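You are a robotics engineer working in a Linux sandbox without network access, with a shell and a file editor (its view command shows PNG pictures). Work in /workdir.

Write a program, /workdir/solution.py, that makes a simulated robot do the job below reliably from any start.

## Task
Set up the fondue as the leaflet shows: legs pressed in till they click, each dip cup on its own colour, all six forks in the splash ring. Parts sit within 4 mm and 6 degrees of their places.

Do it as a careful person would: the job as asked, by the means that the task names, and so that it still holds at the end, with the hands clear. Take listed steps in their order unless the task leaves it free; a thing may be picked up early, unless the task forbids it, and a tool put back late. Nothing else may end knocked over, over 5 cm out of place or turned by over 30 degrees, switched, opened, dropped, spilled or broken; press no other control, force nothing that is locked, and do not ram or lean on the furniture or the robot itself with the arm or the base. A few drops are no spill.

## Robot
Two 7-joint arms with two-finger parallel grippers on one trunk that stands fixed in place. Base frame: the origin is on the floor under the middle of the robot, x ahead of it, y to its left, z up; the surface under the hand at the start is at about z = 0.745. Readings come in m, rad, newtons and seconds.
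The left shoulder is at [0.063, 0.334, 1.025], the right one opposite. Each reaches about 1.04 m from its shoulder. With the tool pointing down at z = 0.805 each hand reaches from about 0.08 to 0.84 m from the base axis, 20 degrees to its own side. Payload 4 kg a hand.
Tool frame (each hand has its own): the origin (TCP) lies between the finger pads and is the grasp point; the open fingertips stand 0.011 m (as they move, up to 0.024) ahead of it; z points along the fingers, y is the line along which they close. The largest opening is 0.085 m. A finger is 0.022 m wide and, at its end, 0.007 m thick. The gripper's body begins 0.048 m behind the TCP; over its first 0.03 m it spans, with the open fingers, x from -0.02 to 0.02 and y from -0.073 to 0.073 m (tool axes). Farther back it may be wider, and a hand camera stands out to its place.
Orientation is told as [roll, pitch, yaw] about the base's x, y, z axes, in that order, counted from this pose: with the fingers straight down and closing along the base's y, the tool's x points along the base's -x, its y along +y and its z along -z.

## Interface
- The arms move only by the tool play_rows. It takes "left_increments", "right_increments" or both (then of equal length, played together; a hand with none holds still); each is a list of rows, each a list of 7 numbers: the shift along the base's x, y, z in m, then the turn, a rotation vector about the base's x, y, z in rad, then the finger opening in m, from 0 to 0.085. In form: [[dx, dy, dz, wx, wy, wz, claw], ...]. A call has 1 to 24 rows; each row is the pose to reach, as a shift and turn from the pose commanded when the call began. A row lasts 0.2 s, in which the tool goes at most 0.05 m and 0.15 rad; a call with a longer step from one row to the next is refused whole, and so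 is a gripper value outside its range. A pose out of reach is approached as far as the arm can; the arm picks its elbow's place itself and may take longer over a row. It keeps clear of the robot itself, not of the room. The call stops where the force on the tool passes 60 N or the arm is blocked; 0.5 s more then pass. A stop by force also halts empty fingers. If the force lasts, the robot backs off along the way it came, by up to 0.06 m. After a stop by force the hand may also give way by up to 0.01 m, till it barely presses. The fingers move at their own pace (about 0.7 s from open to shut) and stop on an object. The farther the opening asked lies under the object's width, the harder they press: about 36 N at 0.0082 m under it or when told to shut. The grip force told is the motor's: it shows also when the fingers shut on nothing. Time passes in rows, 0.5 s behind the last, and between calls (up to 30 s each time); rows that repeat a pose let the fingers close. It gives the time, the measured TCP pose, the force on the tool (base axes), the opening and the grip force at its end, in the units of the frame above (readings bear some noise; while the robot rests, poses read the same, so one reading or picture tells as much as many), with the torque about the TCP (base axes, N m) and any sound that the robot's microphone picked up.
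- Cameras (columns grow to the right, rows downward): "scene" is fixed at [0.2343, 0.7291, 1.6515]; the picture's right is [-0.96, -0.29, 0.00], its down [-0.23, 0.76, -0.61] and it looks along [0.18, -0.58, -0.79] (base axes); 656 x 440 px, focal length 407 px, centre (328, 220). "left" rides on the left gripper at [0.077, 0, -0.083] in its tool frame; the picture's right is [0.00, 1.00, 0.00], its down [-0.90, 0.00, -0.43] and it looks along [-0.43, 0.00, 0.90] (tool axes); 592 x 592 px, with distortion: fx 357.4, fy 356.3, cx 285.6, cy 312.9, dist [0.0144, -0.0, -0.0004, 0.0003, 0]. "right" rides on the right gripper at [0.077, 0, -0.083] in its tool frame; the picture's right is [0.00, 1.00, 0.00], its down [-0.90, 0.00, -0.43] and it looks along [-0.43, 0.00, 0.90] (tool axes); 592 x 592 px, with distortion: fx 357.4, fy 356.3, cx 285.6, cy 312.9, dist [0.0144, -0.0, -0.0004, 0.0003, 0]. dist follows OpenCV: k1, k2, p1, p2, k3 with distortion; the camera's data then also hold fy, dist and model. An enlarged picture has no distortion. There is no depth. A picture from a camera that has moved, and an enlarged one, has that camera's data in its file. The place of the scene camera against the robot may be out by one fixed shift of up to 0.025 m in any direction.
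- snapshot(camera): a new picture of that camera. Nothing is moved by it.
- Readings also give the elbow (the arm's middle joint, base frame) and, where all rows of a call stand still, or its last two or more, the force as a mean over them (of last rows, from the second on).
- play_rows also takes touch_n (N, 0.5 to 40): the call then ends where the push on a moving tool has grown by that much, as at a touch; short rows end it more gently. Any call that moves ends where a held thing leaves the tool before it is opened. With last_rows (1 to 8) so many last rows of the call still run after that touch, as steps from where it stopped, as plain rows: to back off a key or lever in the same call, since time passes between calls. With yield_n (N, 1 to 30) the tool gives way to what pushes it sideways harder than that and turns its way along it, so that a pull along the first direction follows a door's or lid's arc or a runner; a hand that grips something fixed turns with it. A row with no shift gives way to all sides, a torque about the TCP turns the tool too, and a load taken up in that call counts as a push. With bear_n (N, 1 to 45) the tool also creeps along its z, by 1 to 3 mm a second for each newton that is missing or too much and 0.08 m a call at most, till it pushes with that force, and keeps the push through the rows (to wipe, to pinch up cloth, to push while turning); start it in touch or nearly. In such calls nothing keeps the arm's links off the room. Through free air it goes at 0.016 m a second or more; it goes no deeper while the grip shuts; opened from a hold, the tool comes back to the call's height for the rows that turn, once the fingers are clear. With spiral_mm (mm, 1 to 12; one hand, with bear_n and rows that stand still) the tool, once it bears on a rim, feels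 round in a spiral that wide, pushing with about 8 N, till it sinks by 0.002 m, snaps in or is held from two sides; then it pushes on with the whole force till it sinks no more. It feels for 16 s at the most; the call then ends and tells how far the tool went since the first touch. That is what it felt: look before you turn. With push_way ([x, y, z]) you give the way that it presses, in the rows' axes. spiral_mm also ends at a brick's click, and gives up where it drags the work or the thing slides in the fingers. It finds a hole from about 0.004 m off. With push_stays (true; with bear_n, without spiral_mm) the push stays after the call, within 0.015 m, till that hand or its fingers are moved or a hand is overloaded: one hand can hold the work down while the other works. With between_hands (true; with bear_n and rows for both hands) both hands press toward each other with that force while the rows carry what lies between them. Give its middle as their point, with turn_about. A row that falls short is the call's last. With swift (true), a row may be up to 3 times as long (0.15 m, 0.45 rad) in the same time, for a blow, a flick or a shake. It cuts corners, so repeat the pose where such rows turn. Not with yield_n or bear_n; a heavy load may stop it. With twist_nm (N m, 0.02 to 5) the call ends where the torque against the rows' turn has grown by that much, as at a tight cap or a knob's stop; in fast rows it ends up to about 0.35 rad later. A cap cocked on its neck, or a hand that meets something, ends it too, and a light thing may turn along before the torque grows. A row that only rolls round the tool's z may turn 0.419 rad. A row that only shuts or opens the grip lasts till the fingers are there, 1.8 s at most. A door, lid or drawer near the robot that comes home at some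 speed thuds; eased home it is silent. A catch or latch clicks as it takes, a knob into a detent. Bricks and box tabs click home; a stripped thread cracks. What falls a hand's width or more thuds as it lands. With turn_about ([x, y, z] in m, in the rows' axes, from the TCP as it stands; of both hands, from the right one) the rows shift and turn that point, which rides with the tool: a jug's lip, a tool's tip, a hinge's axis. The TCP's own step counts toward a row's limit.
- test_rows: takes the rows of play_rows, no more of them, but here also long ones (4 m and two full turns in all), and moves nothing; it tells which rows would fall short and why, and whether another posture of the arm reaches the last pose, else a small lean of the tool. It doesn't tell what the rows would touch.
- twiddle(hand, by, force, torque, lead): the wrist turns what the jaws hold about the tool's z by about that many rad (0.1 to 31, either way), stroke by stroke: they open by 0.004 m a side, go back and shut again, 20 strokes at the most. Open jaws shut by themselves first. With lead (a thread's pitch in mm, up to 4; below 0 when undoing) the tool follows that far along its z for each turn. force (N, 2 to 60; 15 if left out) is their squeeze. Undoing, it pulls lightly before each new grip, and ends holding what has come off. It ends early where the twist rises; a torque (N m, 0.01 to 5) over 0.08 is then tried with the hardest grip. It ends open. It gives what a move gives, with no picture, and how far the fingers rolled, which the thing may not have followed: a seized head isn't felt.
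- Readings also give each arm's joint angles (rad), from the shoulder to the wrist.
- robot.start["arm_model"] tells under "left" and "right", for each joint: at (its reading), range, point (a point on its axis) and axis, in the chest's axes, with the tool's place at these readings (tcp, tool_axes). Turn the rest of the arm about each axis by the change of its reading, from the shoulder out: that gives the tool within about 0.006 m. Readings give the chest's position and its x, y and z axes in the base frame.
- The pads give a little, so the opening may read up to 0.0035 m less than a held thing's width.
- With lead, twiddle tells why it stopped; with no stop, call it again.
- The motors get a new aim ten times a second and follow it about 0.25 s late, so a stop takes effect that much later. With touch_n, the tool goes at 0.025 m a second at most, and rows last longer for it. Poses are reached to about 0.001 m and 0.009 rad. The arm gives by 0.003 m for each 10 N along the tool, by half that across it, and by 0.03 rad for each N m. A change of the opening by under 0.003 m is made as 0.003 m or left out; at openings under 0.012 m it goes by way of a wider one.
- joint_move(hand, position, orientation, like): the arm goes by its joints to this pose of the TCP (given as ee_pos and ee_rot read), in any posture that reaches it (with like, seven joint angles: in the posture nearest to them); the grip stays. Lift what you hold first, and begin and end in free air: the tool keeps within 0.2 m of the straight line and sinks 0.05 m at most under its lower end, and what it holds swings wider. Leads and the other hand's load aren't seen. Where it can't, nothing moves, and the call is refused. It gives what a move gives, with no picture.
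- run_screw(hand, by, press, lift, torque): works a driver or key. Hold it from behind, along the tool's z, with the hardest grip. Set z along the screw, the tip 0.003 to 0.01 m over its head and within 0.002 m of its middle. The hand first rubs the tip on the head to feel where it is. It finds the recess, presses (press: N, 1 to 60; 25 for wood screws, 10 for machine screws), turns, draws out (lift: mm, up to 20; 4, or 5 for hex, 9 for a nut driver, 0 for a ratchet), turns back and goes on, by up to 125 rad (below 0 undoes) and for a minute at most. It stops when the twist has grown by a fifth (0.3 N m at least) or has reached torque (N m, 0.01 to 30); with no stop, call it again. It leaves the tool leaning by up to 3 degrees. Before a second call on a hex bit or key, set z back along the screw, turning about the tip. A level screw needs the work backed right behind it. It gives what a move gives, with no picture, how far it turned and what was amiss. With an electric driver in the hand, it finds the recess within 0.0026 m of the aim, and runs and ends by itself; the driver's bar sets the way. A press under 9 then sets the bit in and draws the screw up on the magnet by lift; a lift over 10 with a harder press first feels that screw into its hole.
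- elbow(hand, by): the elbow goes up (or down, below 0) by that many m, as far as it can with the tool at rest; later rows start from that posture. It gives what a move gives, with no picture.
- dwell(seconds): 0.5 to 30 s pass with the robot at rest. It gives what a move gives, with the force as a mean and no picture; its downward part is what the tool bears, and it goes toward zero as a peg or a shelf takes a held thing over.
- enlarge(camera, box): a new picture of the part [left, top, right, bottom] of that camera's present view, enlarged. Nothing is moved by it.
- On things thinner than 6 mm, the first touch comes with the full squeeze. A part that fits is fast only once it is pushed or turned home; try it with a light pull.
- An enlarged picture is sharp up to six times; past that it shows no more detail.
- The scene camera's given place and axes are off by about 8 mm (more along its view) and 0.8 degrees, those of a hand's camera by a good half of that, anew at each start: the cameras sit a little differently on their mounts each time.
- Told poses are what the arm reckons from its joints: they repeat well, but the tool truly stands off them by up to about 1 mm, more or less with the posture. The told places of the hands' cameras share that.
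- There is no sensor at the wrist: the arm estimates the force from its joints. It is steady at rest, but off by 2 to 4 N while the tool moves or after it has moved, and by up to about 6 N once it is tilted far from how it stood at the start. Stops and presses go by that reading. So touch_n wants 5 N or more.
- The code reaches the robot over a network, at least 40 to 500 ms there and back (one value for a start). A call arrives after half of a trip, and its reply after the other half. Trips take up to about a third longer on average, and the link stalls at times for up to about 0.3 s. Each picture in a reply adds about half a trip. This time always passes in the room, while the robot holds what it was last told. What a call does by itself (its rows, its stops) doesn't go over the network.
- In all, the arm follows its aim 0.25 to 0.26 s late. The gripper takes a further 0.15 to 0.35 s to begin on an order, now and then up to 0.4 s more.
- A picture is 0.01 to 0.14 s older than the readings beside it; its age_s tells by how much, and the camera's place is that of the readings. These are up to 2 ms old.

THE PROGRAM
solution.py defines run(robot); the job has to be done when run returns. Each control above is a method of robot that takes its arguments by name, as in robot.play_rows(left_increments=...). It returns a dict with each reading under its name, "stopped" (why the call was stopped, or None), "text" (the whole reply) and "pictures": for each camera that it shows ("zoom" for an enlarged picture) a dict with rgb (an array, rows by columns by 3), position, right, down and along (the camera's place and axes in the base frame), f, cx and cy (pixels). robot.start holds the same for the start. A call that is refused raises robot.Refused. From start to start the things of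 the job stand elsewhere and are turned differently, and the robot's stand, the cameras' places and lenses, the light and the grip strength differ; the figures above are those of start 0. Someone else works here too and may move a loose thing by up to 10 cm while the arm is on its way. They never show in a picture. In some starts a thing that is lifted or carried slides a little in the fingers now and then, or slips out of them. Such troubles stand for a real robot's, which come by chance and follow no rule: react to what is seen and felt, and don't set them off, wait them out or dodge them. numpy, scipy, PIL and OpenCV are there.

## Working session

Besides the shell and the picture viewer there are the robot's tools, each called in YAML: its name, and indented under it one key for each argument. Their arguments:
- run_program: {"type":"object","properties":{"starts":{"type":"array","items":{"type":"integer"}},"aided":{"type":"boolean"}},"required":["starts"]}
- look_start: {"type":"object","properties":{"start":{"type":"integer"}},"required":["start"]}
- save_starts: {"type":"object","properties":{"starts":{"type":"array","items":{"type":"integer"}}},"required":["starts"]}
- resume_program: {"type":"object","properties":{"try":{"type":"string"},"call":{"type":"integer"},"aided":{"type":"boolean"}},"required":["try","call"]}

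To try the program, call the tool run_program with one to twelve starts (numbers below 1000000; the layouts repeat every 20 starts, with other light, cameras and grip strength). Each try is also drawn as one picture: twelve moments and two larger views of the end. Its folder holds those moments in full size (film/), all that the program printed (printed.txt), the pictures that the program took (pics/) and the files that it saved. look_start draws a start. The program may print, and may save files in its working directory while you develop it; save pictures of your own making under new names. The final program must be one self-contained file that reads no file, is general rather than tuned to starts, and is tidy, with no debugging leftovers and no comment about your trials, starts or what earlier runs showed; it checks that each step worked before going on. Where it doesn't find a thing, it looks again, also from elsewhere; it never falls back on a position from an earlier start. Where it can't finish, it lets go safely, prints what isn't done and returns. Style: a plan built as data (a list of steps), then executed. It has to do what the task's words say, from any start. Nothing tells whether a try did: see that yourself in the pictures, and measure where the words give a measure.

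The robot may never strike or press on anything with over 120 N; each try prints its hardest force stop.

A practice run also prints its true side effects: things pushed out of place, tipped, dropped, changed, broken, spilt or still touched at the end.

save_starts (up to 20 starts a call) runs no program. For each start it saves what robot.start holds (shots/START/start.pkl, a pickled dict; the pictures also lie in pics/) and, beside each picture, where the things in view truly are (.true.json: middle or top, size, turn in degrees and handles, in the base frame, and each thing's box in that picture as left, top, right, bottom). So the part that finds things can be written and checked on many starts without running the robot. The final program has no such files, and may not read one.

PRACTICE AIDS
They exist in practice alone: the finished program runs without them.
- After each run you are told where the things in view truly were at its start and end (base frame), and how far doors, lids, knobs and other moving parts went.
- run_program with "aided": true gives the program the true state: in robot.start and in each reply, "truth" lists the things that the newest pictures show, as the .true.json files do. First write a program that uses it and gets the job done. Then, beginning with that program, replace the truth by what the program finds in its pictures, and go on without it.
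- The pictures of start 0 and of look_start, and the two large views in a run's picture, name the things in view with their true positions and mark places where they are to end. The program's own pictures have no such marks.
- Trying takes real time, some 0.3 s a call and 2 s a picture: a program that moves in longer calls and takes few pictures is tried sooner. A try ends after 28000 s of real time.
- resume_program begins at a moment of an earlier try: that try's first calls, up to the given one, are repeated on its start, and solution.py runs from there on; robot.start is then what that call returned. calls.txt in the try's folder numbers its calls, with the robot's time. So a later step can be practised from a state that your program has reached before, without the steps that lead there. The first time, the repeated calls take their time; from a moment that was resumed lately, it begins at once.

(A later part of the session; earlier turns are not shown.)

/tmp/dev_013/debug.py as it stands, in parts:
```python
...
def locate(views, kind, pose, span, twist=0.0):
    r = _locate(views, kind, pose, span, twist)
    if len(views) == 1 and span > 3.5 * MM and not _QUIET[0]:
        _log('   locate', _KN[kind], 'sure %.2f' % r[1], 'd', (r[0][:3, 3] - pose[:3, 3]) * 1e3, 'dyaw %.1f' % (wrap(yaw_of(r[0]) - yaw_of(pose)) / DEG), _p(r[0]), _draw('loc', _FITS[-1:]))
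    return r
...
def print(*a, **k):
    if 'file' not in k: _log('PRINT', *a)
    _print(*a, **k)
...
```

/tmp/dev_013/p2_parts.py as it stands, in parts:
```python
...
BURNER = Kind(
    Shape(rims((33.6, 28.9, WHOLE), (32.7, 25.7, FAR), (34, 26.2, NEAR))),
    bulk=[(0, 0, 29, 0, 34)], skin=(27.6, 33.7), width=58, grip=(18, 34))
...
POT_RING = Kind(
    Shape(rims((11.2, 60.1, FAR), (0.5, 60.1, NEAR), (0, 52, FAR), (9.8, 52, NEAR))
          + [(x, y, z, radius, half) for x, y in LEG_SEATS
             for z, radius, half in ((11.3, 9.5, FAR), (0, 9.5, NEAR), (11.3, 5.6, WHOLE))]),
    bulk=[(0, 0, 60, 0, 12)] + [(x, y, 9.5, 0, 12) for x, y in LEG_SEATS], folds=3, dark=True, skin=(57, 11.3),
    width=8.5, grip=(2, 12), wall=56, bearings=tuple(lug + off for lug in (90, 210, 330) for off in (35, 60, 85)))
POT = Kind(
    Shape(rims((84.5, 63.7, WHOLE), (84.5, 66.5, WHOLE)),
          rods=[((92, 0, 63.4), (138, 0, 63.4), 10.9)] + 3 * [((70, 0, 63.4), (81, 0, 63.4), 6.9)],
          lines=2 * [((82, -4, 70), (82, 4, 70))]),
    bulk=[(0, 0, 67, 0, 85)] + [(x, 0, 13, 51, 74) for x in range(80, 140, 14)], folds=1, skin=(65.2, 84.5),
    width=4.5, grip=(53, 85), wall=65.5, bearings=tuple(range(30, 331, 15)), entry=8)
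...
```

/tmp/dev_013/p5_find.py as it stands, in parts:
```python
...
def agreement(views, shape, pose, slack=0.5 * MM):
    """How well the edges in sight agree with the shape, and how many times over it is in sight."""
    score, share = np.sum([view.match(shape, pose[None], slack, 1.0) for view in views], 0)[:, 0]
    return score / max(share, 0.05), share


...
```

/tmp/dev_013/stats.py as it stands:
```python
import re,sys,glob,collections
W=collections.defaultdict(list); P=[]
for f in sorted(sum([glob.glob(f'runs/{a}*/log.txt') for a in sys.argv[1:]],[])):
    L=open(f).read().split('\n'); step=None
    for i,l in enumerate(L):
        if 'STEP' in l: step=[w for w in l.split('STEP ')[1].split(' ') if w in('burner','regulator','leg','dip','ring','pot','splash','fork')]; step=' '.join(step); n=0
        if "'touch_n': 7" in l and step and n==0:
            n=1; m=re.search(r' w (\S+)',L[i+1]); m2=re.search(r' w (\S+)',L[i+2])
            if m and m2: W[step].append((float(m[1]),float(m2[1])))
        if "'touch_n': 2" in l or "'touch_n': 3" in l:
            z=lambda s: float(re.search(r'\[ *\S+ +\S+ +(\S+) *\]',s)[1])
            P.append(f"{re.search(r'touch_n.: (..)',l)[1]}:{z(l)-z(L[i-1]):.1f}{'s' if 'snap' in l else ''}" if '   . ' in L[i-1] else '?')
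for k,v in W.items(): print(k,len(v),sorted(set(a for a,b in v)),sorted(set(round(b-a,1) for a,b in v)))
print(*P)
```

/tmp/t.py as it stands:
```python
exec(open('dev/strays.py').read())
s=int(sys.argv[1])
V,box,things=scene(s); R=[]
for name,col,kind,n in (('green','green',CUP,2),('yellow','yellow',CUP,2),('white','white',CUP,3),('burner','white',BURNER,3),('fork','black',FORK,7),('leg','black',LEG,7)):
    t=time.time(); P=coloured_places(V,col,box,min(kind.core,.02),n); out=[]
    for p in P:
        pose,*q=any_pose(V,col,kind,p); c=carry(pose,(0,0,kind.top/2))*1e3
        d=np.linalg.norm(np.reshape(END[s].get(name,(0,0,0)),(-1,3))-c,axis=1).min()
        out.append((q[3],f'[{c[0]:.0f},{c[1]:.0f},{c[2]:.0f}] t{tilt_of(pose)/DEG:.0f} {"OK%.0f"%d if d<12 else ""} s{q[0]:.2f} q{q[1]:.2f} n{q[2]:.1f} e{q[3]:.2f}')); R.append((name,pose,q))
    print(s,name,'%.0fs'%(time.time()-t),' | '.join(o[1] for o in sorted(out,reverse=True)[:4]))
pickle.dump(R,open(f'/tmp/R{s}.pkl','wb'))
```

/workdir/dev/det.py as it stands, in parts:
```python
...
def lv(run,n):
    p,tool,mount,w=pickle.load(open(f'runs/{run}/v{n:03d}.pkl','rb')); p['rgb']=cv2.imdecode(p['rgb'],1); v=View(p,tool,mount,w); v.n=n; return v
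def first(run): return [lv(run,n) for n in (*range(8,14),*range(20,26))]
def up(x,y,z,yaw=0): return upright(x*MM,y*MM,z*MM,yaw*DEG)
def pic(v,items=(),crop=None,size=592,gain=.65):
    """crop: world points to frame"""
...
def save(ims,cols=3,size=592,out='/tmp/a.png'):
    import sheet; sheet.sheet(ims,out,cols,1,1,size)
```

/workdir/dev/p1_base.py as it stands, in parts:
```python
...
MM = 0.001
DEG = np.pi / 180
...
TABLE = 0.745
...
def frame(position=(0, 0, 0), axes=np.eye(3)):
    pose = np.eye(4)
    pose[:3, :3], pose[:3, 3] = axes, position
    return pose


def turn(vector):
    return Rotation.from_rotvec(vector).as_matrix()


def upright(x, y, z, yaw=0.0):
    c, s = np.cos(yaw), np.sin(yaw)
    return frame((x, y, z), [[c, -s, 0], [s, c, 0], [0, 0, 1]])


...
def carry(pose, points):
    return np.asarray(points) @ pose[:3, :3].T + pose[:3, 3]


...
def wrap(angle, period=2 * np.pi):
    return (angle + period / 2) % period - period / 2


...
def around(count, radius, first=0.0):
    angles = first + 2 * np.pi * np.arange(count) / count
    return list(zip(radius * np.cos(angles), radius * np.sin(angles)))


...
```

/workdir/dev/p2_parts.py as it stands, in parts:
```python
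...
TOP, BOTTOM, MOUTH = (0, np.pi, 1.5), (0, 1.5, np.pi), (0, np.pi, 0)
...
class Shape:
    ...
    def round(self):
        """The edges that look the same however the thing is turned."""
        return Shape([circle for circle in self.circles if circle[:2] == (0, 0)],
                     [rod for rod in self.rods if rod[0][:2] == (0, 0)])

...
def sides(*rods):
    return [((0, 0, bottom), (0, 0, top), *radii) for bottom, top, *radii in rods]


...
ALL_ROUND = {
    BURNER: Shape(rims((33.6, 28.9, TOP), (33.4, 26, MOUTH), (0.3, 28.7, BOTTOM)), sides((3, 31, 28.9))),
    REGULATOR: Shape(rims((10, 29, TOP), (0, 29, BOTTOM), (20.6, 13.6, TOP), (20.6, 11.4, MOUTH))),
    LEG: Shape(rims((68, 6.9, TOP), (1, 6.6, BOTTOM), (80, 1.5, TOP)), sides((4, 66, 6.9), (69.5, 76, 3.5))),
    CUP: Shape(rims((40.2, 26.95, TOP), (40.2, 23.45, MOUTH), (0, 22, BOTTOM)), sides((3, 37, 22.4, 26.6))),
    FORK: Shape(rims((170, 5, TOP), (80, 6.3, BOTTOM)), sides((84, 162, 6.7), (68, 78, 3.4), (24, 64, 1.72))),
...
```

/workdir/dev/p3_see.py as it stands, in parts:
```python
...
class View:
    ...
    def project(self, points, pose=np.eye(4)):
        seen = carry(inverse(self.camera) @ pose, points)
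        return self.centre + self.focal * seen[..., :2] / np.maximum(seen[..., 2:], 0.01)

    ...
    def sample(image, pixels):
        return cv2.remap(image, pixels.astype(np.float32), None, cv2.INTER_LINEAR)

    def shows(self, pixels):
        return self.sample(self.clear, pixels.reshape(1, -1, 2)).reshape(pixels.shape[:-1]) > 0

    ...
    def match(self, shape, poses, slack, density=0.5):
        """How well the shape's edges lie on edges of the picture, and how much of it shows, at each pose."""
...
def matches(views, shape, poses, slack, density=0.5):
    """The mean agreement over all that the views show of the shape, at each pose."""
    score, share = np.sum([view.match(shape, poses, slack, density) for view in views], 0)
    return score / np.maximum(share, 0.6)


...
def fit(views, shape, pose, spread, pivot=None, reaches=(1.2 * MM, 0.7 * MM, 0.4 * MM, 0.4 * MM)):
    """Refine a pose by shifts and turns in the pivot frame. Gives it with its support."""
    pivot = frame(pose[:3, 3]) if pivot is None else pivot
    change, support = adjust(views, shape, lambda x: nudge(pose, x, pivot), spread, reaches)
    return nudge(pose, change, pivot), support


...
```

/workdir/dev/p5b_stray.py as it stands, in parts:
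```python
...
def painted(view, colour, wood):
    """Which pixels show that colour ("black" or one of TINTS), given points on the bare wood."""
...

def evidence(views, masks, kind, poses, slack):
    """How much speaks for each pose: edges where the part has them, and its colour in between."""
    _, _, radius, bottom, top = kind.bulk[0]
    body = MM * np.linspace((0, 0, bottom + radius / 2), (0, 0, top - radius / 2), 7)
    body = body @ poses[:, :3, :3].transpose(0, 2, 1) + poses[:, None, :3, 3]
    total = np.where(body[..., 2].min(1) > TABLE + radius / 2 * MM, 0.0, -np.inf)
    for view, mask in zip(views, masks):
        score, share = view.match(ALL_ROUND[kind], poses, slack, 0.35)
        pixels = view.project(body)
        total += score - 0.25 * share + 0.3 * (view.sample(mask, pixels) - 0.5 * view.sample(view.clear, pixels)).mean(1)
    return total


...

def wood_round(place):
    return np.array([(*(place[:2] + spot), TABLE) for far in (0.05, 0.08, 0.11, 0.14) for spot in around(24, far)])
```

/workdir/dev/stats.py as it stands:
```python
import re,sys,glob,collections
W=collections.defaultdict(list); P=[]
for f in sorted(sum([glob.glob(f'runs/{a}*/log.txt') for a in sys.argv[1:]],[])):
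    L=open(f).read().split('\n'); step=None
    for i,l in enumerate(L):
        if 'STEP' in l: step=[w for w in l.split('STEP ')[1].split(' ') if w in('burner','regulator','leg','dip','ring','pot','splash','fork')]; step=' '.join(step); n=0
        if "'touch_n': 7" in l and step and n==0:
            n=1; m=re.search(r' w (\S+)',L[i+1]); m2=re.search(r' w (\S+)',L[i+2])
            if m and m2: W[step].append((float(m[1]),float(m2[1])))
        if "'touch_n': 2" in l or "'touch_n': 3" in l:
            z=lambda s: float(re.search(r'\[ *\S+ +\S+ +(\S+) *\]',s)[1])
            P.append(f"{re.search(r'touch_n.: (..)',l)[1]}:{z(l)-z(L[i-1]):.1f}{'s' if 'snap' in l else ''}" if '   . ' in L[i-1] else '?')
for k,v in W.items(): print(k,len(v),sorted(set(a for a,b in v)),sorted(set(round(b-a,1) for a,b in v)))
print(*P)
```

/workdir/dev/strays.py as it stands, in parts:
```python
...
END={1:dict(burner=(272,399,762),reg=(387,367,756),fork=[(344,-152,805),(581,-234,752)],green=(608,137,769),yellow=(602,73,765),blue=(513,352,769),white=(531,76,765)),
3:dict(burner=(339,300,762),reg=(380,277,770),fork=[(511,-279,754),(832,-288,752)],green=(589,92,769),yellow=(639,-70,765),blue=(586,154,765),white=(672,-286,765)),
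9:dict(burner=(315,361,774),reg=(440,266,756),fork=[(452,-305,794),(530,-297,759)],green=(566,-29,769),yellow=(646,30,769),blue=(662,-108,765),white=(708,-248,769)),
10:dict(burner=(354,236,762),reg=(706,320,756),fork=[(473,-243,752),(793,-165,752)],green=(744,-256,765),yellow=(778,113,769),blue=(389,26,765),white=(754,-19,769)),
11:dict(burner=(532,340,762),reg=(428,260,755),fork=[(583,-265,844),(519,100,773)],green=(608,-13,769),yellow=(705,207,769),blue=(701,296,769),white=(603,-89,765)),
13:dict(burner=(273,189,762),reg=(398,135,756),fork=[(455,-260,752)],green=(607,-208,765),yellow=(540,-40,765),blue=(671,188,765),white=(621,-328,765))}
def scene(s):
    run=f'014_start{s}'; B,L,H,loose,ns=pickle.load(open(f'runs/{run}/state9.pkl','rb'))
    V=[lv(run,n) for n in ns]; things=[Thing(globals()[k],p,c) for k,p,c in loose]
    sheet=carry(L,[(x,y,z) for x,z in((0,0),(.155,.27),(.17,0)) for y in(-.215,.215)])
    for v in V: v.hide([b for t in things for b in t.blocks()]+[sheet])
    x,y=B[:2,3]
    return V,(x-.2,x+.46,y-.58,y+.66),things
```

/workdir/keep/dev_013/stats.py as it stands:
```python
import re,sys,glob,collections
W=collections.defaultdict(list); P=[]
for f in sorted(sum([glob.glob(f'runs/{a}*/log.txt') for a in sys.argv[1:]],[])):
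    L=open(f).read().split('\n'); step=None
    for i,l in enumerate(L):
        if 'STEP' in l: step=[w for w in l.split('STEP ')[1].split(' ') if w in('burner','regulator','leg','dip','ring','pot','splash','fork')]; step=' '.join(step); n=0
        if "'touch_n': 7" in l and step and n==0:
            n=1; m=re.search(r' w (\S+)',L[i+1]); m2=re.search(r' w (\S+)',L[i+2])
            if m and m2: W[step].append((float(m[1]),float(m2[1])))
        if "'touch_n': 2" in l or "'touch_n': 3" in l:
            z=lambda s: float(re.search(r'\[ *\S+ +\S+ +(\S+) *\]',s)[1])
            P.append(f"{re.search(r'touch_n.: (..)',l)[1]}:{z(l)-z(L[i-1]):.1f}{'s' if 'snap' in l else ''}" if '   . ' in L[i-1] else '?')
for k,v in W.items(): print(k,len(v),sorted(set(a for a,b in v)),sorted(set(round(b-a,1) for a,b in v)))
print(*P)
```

View /tmp/a.png

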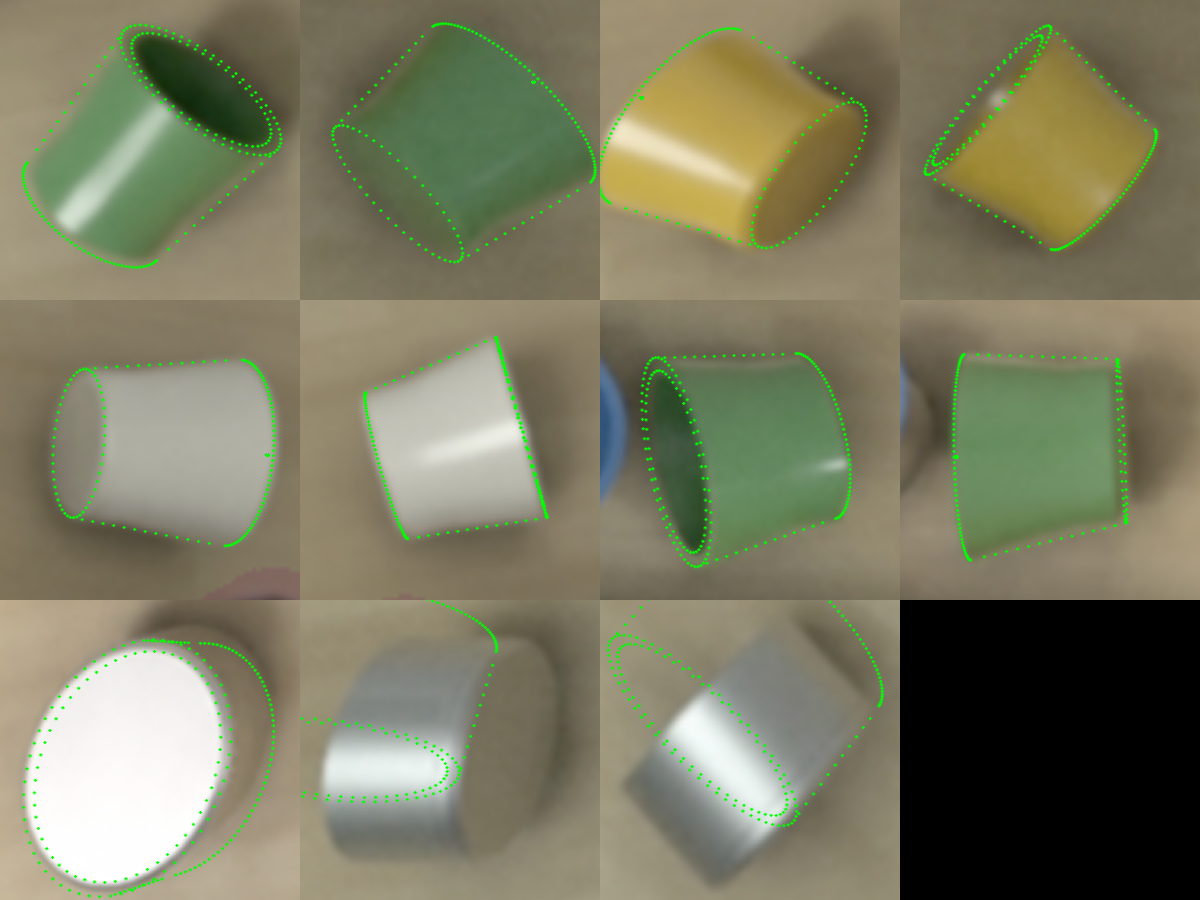

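```bash
cd /workdir && python3 - <<'EOF'
p='dev/p2_parts.py'; s=open(p).read()
s=s.replace("(0, 22, BOTTOM)), sides((3, 37, 22.4, 26.6))),","(0, 21.7, BOTTOM)), sides((2, 14, 21.9), (18, 38, 22.4, 26.5))),")
open(p,'w').write(s)
p='dev/p5b_stray.py'; s=open(p).read()
s=s[:s.index('def evidence')]+'''def lowest(kind, poses):
    """The height of the part's lowest point."""
    slant = np.hypot(poses[..., 0, 2], poses[..., 1, 2])
    return poses[..., 2, 3] + MM * np.min([z * poses[..., 2, 2] - radius * slant
                                           for _, _, z, radius, _ in ALL_ROUND[kind].circles], 0)


def evidence(views, masks, kind, poses, slack):
    """How much speaks for each pose: edges where the part has them, and its colour in between."""
    _, _, radius, bottom, top = kind.bulk[0]
    body = MM * np.array([(x, y, z) for z in np.linspace(bottom + 4, top - 4, 5) for x, y in around(4, 0.7 * radius, z)])
    body = body @ poses[:, :3, :3].transpose(0, 2, 1) + poses[:, None, :3, 3]
    total = 0
    for view, mask in zip(views, masks):
        score, share = view.match(ALL_ROUND[kind], poses, slack, 0.35)
        pixels = view.project(body)
        total += score - 0.25 * share + 0.4 * (view.sample(mask, pixels) - 0.6 * view.sample(view.clear, pixels)).mean(1)
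    return total


def any_pose(views, colour, kind, place):
    """The pose, lying or standing, that best explains the views round a place, and how sure that is."""
    views = [view for view in views if view.shows(view.project(place + 0.02 * np.eye(3))).any()]
    masks = [(painted(view, colour, wood_round(place)) * view.clear).astype(np.uint8) for view in views]
    _, _, radius, bottom, top = MM * np.array(kind.bulk[0])
    middle, lever = frame((0, 0, (bottom + top) / 2)), max(radius, (top - bottom) / 2)
    random = np.random.default_rng(0)
    poses = np.array([upright(*place, yaw) @ frame(axes=turn((0, tilt * DEG, 0))) @ inverse(middle)
                      for tilt in (0, 30, 60, 83, 90, 120, 150, 180) for yaw in np.arange(40) * 9 * DEG])
    for slack, keep, count in ((3, 320, 80), (2.5, 80, 80), (2, 24, 150), (1.5, 12, 250), (1, 8, 400), (0.7, 4, 500)):
        if keep == 12:
            poses = np.vstack([poses[:6], poses[:6] @ middle @ frame(axes=turn((np.pi, 0, 0))) @ inverse(middle)])
        shift = slack * MM * (2.5 if keep == 320 else 1)
        moves = np.tile(np.eye(4), (count, 1, 1))
        moves[1:, :3, :3] = turn(random.normal(0, 0.6 * slack * MM / lever, (count - 1, 3)))
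        moves[1:, :3, 3] = random.normal(0, (shift, shift, shift * (lever / radius) ** 0.5), (count - 1, 3))
        tries = poses[:keep, None] @ middle @ moves @ inverse(middle)
        tries[..., 2, 3] += np.maximum(0, TABLE - lowest(kind, tries))
        scores = evidence(views, masks, kind, tries.reshape(-1, 4, 4), slack * MM).reshape(keep, count)
        poses = tries[np.arange(keep), scores.argmax(1)][np.argsort(-scores.max(1))]
    pose, support = fit(views, ALL_ROUND[kind], poses[0], (2 * MM, 2 * MM, 2 * MM, 0.05, 0.05, 1e-5), poses[0] @ middle)
    quality, share = agreement(views, ALL_ROUND[kind], pose, 0.7 * MM)
    return pose, support, quality, share, evidence(views, masks, kind, pose[None], 0.7 * MM)[0]


'''+s[s.index('def wood_round'):]
open(p,'w').write(s)
EOF
sed -i 's/\[:4\]))/[:3]))/' /tmp/t.py; cat > /tmp/all.sh <<'EOF'
cd /workdir; echo 1 3 9 10 11 13 | tr ' ' '\n' | xargs -P2 -I{} sh -c 'OMP_NUM_THREADS=1 python3 /tmp/t.py {} > /tmp/o{}.txt 2>&1'; cat /tmp/o{1,3,9,10,11,13}.txt | cut -c1-${1:-170}
EOF
bash /tmp/all.sh 125
```

```text
1 green 6s [608,135,769] t81 OK2 s0.67 q0.37 n4.6 e1.10 | [329,267,780] t19  s0.39 q0.42 n3.3 e0.68
1 yellow 4s [602,73,765] t1 OK0 s0.76 q0.70 n5.1 e3.05 | [323,20,772] t33  s0.41 q0.34 n3.0 e0.39
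1 white 6s [531,75,765] t1 OK1 s0.73 q0.74 n5.9 e3.38 | [274,398,771] t15  s0.36 q0.55 n3.0 e1.14 | [423,15,775] t59  s0.36 q
1 burner 6s [533,76,764] t2  s0.39 q0.56 n5.9 e2.43 | [271,398,763] t1 OK1 s0.79 q0.77 n3.0 e1.77 | [420,14,768] t164  s0.25 
1 fork 9s [671,244,753] t91  s0.72 q0.47 n3.2 e0.91 | [799,748,751] t82  s0.32 q0.39 n2.0 e0.51 | [188,116,826] t153  s0.30 q
1 leg 9s [626,210,752] t88  s0.80 q0.57 n6.0 e2.40 | [441,245,773] t89  s0.80 q0.55 n5.0 e1.73 | [773,735,763] t78  s0.39 q0.
3 green 6s [589,93,767] t81 OK2 s0.57 q0.43 n4.2 e1.52 | [385,192,781] t20  s0.40 q0.44 n3.1 e0.58
3 yellow 5s [639,-70,765] t1 OK0 s0.80 q0.72 n4.9 e3.05 | [400,-55,775] t57  s0.40 q0.37 n3.2 e0.37
3 white 6s [671,-287,766] t1 OK2 s0.80 q0.73 n2.6 e1.59 | [340,298,763] t0  s0.43 q0.55 n3.0 e1.15 | [501,-50,775] t59  s0.32
3 burner 6s [339,300,762] t1 OK1 s0.73 q0.64 n3.0 e1.28 | [673,-290,769] t13  s0.43 q0.51 n2.6 e1.02 | [498,-52,768] t14  s0.
3 fork 10s [832,-289,752] t90 OK1 s0.88 q0.63 n3.3 e1.42 | [832,-289,752] t90 OK1 s0.89 q0.63 n3.0 e1.28 | [427,168,765] t86 
3 leg 10s [437,211,773] t89  s0.76 q0.55 n4.4 e1.67 | [574,214,752] t91  s0.73 q0.49 n5.7 e1.50 | [574,214,752] t90  s0.73 q0
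9 green 7s [565,-30,769] t82 OK1 s0.59 q0.45 n4.9 e1.76 | [436,-59,774] t57  s0.32 q0.35 n5.3 e0.22
9 yellow 6s [645,30,770] t82 OK1 s0.59 q0.53 n4.6 e2.13 | [433,191,777] t17  s0.28 q0.29 n4.9 e0.48
9 white 6s [708,-249,769] t80 OK1 s0.77 q0.73 n2.6 e1.75 | [332,191,781] t20  s0.35 q0.32 n3.3 e0.31 | [322,368,808] t86  s0.
9 burner 6s [703,-249,776] t27  s0.28 q0.29 n2.8 e0.54 | [315,362,777] t169 OK3 s0.38 q0.33 n2.1 e0.10 | [332,202,773] t87  s
9 fork 12s [587,223,753] t76  s0.46 q0.41 n5.7 e1.43 | [586,222,758] t80  s0.50 q0.43 n5.0 e1.37 | [590,255,751] t89  s0.52 q
9 leg 11s [589,199,752] t89  s0.76 q0.50 n6.0 e1.62 | [589,209,752] t90  s0.74 q0.43 n6.0 e1.48 | [591,279,770] t91  s0.75 q0
10 green 6s [744,-257,765] t1 OK1 s0.81 q0.58 n3.5 e1.61 | [468,96,768] t1  s0.23 q0.28 n3.9 e0.28
10 yellow 5s [779,113,769] t82 OK1 s0.65 q0.68 n2.1 e1.27 | [467,-144,780] t22  s0.36 q0.37 n3.9 e0.65
10 white 7s [753,-19,770] t82 OK1 s0.73 q0.73 n2.8 e1.80 | [356,235,772] t14  s0.31 q0.48 n1.8 e0.69 | [567,-158,774] t56  s0
10 burner 6s [351,234,766] t8 OK5 s0.48 q0.67 n1.8 e1.05 | [755,-15,766] t10  s0.31 q0.34 n3.7 e0.85 | [556,-157,772] t23  s0
10 fork 12s [473,-243,752] t90 OK0 s0.81 q0.72 n2.5 e1.25 | [658,154,758] t94  s0.40 q0.35 n5.8 e0.82 | [658,154,758] t94  s0
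10 leg 11s [619,260,753] t88  s0.79 q0.64 n5.0 e2.04 | [613,148,753] t90  s0.75 q0.47 n6.0 e1.74 | [613,151,754] t88  s0.49 q
11 green 6s [608,-13,768] t81 OK1 s0.76 q0.47 n4.6 e1.72 | [419,156,780] t19  s0.36 q0.40 n3.5 e0.44
11 yellow 5s [705,209,767] t81 OK3 s0.69 q0.66 n2.5 e1.44 | [417,-85,766] t5  s0.23 q0.24 n3.2 e0.20
11 white 8s [603,-88,764] t1 OK1 s0.77 q0.78 n5.8 e3.81 | [535,344,774] t32  s0.37 q0.46 n5.0 e1.41 | [516,-95,773] t58  s0.3
11 burner 8s [601,-86,767] t2  s0.38 q0.56 n5.8 e2.65 | [531,341,762] t0 OK2 s0.72 q0.67 n5.0 e2.09 | [514,-97,769] t165  s0.
11 fork 12s [519,101,772] t90 OK2 s0.80 q0.70 n4.4 e2.19 | [583,-265,843] t90 OK1 s0.71 q0.68 n1.6 e0.89 | [472,210,753] t91 
11 leg 11s [487,253,752] t87  s0.74 q0.52 n4.3 e1.41 | [533,70,772] t88  s0.55 q0.34 n4.2 e0.91 | [526,172,769] t113  s0.70 q
13 green 5s [607,-208,765] t1 OK1 s0.71 q0.64 n6.0 e3.14 | [347,64,771] t8  s0.24 q0.28 n3.0 e0.15
13 yellow 6s [540,-40,765] t1 OK0 s0.80 q0.72 n5.5 e3.36 | [366,-176,780] t20  s0.38 q0.38 n3.7 e0.50
13 white 6s [275,190,765] t6  s0.41 q0.66 n2.0 e1.05 | [628,-331,774] t32  s0.62 q0.66 n1.6 e0.88 | [467,-181,775] t58  s0.34
13 burner 6s [274,191,763] t8 OK2 s0.64 q0.75 n2.0 e1.13 | [624,-327,768] t14  s0.58 q0.71 n1.5 e0.85 | [462,-179,778] t62  s
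13 fork 12s [455,-260,751] t90 OK1 s0.78 q0.69 n4.4 e1.95 | [528,79,753] t89  s0.57 q0.39 n6.0 e1.02 | [529,158,752] t91  s0.
13 leg 11s [520,101,753] t89  s0.78 q0.57 n6.0 e2.05 | [505,156,752] t90  s0.75 q0.49 n5.9 e1.91 | [505,156,752] t90  s0.75 q
```

```bash
cd /workdir && cat > /tmp/t2.py <<'EOF'
exec(open('dev/strays.py').read())
def prof(V,k,p,name):
    A=np.arange(0,360/k.folds,1.)*DEG; P=np.array([p@upright(0,0,0,a) for a in A])
    sc=matches(V,k.shape.marks,P,MM,1.0); far=np.abs(wrap(A,2*np.pi/k.folds))>min(15*DEG,np.pi/k.folds*.6)
    print(name,'at0 %.2f'%sc[0],'best %.2f @%d'%(sc.max(),sc.argmax()),'far %.2f'%sc[far].max(),'share %.2f'%agreement(V,k.shape.marks,p)[1],[round(float(agreement([v],k.shape.marks,p,MM)[0]),2) for v in V if agreement([v],k.shape.marks,p)[1]>.3])
p=up(370.3,-296.4,745,-78)
prof(first('013_start4'),POT,p,'s4 first')
for a in (59,67): prof([lv('013_start4',n) for n in range(a,a+8)],POT,p,'s4 %d'%a)
prof([lv('013_start7',70)],POT,up(481.6,-59,825.9,-73.6),'s7 insp')
prof([lv('013_start2',59)],POT_RING,up(480.2,89.4,821.3,30.8),'s2 insp')
V,box,things=scene(10)
print('burner upside down',locate(V,BURNER,up(354,236,745),4*MM)[1])
for s in (1,3,11,13):
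    V,box,things=scene(s); print('burner',locate(V,BURNER,up(*END[s]['burner'][:2],745),4*MM)[1])
ims=[pic(lv('013_start7',70),[(POT.shape,up(481.6,-59,825.9,-73.6))]),pic(lv('013_start2',59),[(POT_RING.shape,up(480.2,89.4,821.3,30.8))])]
V=[lv('013_start4',n) for n in range(59,67)]
for v in V:
    if agreement([v],POT.shape.marks,p)[1]>.3: ims.append(pic(v,[(POT.shape,p)],crop=carry(p,[(.04,-.04,.06),(.15,.04,.06)])))
save(ims[:4],4,400)
EOF
python3 /tmp/t2.py
```

```text
s4 first at0 0.23 best 0.23 @0 far -0.00 share 1.00 [0.23]
s4 59 at0 0.15 best 0.16 @359 far 0.00 share 1.14 [0.23]
s4 67 at0 0.11 best 0.11 @0 far -0.03 share 1.00 [0.11]
s7 insp at0 0.08 best 0.11 @359 far 0.10 share 0.62 [0.08]
s2 insp at0 0.59 best 0.59 @0 far 0.10 share 1.00 [0.59]
burner upside down 0.5903601106909528
burner 0.921978562246204
burner 0.8607239764024982
burner 0.856273937864142
burner 0.9017900129360057
```

View /tmp/a.png

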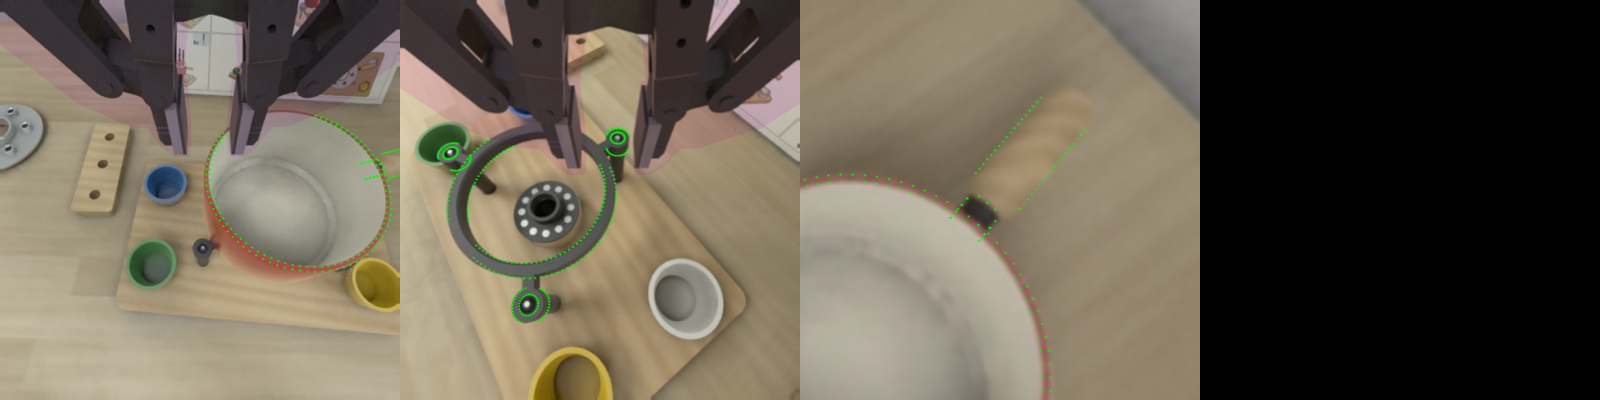

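```bash
cd /workdir && grep -B9 -m1 'FAILED fork 1' runs/014_start13/log.txt | cut -c1-250; python3 dev/stats.py 013 2>&1 | head -30 | cut -c1-220; cat dev/plansim.py | head -50
```

```text
 115.1 c55      . play_ r  [ 329.7 -487.1 1140.3] F [1.1, -3.5, 1.9] w 73.1 q3 0.166 q7 2.744 
 116.5 c56      . joint r  [ 619.8 -303.4  935.8] F [0.2, -3.0, 0.1] w 73.1 q3 0.017 q7 -0.037 
 125.3 c57      . play_ r  [ 619.6 -303.4  845.7] F [0.9, 0.5, -0.6] w 73.1 q3 0.014 q7 -0.035 
 126.6 c58    locate CUP sure 0.98 d [ 0.6  0.2 -0. ] dyaw 0.0 [ 620.1 -303.2  745. ] yaw 0.0 tilt 0.0 [28]
 126.6 c59      . play_ r {'touch_n': 7} [ 619.7 -303.5  790.1] F [0.7, -0.2, 3.2] w 73.1 q3 0.014 q7 -0.035 
 129.8 c60      . play_ r  [ 621.6 -305.3  795.5] F [0.3, -3.8, 7.2] w 5.9 q3 0.026 q7 -0.047 
 131.5 c61      . play_ r  [ 621.2 -305.   795.7] F [-0.2, -2.1, 0.0] w 73.6 q3 0.03 q7 -0.052 
 133.5 c61 FAILED white dip cup the fingers did not close on the part
 133.5 c62      . play_ r  [ 619.7 -303.   956.5] F [0.5, -1.5, -0.8] w 73.6 q3 0.019 q7 -0.042 
 135.6 c62 FAILED fork 1 the arm was stopped on its way
burner 9 [56.8, 57.3, 57.8, 57.9, 58.0, 58.1] [0.0]
regulator 9 [0.0, 26.2, 26.5, 27.2, 27.4, 27.5, 27.6] [0.0, 47.1]
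leg 24 [13.4, 13.5, 13.6, 13.7, 13.9, 14.0, 14.1] [-0.4, 0.0]
dip 34 [0.0, 51.8, 52.0, 52.1, 52.2, 52.4, 52.5, 52.7, 52.8, 52.9, 53.1, 53.2, 53.5, 53.6, 53.8] [0.0, 73.2]
pot ring 7 [8.7, 8.8, 8.9, 9.0, 9.2] [0.0]
pot 7 [3.8, 4.3, 4.4, 4.7, 4.8, 4.9] [0.0]
splash ring 7 [55.5, 55.6, 55.7, 56.6, 56.8, 56.9] [0.0]
fork 44 [13.1, 13.2, 13.3, 13.4, 13.5, 13.6, 13.7] [-13.7, -13.6, 0.0]
20:-1.2s 20:-1.1s 20:-1.4s 20:-1.6s 20:-1.6s 20:-1.7s 20:-1.2s 20:-1.4s 20:-1.2s 20:-1.3s 20:-1.2s 20:-1.4s 20:-1.2s 20:-1.6s 20:-1.1s 20:-1.0s 20:-1.2s 20:-1.2s 20:-8.7s 20:-1.5s 20:-1.5s 20:-1.2s 20:-1.0s 20:-1.1s
"""Offline: plan and route the whole job on the true layouts, with a robot that does as told."""
import pickle,time,json,sys,glob
for f in sorted(glob.glob('dev/p[1-9]_*.py')): exec(open(f).read())
np.set_printoptions(suppress=True,precision=2,linewidth=200)
KN={'burner cup':BURNER,'flame regulator':REGULATOR,'pot ring':POT_RING,'fondue pot':POT,'splash ring':SPLASH_RING,'fondue fork':FORK}
def world(s,rng=None):
    T={}
    for f in glob.glob(f'shots/{s}/pics/*.true.json'):
        for t in json.load(open(f))['things']: T[t['name'],tuple(t['centre'])]=t
    T=list(T.values()); b=[t for t in T if t['name']=='fondue board'][0]
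    room=Room(upright(*b['centre'][:2],TABLE,b['yaw']*DEG)); x,y=b['centre'][:2]
    room.seat_colours=dict(zip(CUP_SEATS,TINTS))
    for t in T:
        k=CUP if 'dip cup' in t['name'] else KN.get(t['name'])
        if k:
            p=upright(*t['centre'][:2],TABLE+k.level*MM,t['yaw']*DEG)@upright(-.04 if k is POT else 0,-.0125 if k is POT_RING else 0,0)
            room.loose.append(Thing(k,p,t['name'].split()[0] if k is CUP else ''))
    for i in range(3): room.loose.append(Thing(LEG,upright(x+.13+.05*i,y+.235,TABLE+.004)))
    room.leaflet=upright(max([x+.275]+[t.pose[0,3]+.04 for t in room.loose if t.kind is CUP and abs(t.pose[1,3]-y)<.2]),y+.02,TABLE)
    room.note_holders()
    return room
def fake(s):
    class R: start=pickle.load(open(f'shots/{s}/start.pkl','rb'))
    job=Job(R)
    for a in job.arms:
        def go(goal,*r,a=a,**k):
            if a.ease(goal)<-.12: print('   !!reach',a.name,goal[:3,3],a.posture(goal))
            a.aim=goal; return True
        a.move=a.swing=go
        a.grip=lambda o,a=a: job.readings.update({a.name+'_gripper_width':min(o,WIDEST)})
    job.check_hold=lambda arm:None
    return job
if __name__=='__main__':
  for s in map(int,sys.argv[1:]):
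    job=fake(s); room=job.room=world(s); out=[]; t0=time.time()
    for a in job.arms: a.aim=job.rest_pose(a)
    for step in PLAN:
        try:
            if not any(t.kind is step.kind and t.colour==step.colour for t in room.loose): out.append(step.name+' unseen'); room.placed[step.name]=Thing(step.kind,room.seat(step,room.spot_for(step,room.board))); continue
            thing,spot,arm,grasp=job.choose(step); k=thing.kind; cost=room.best_grasp([arm],thing,room.seat(step,spot),[])[0]
            job.travel(arm,raised(thing.pose@grasp,look_height(k)),k.width*MM+.02); arm.grip(k.width*MM); arm.move(raised(thing.pose@grasp,lift_height(k)))
            room.loose.remove(thing); job.load=Thing(k,inverse(grasp))
            _,ang=room.best_turn(arm,k,room.seat(step,spot),grasp,room.obstacles()); seat=room.seat(step,spot)@upright(0,0,0,ang)
            job.travel(arm,raised(seat,hover_height(k))@grasp); job.load=None; arm.grip(k.width*MM+.02); room.placed[step.name]=Thing(k,seat); arm.move(raised(seat@grasp,k.top-k.grip[0]*MM+.04))
            out.append(f"{step.name[:2]}:{arm.name[0]}{-np.arcsin(grasp[2,0])/DEG:.0f}"+(f"({cost:.0f})" if cost>3 else ''))
        except Failed as e:
            out.append(f'[{step.name} FAILED {e} load={bool(job.load)}]'); job.load=None; room.placed[step.name]=Thing(step.kind,room.seat(step,room.spot_for(step,room.board)))
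    print(s,'%.0fs'%(time.time()-t0),*out)
```

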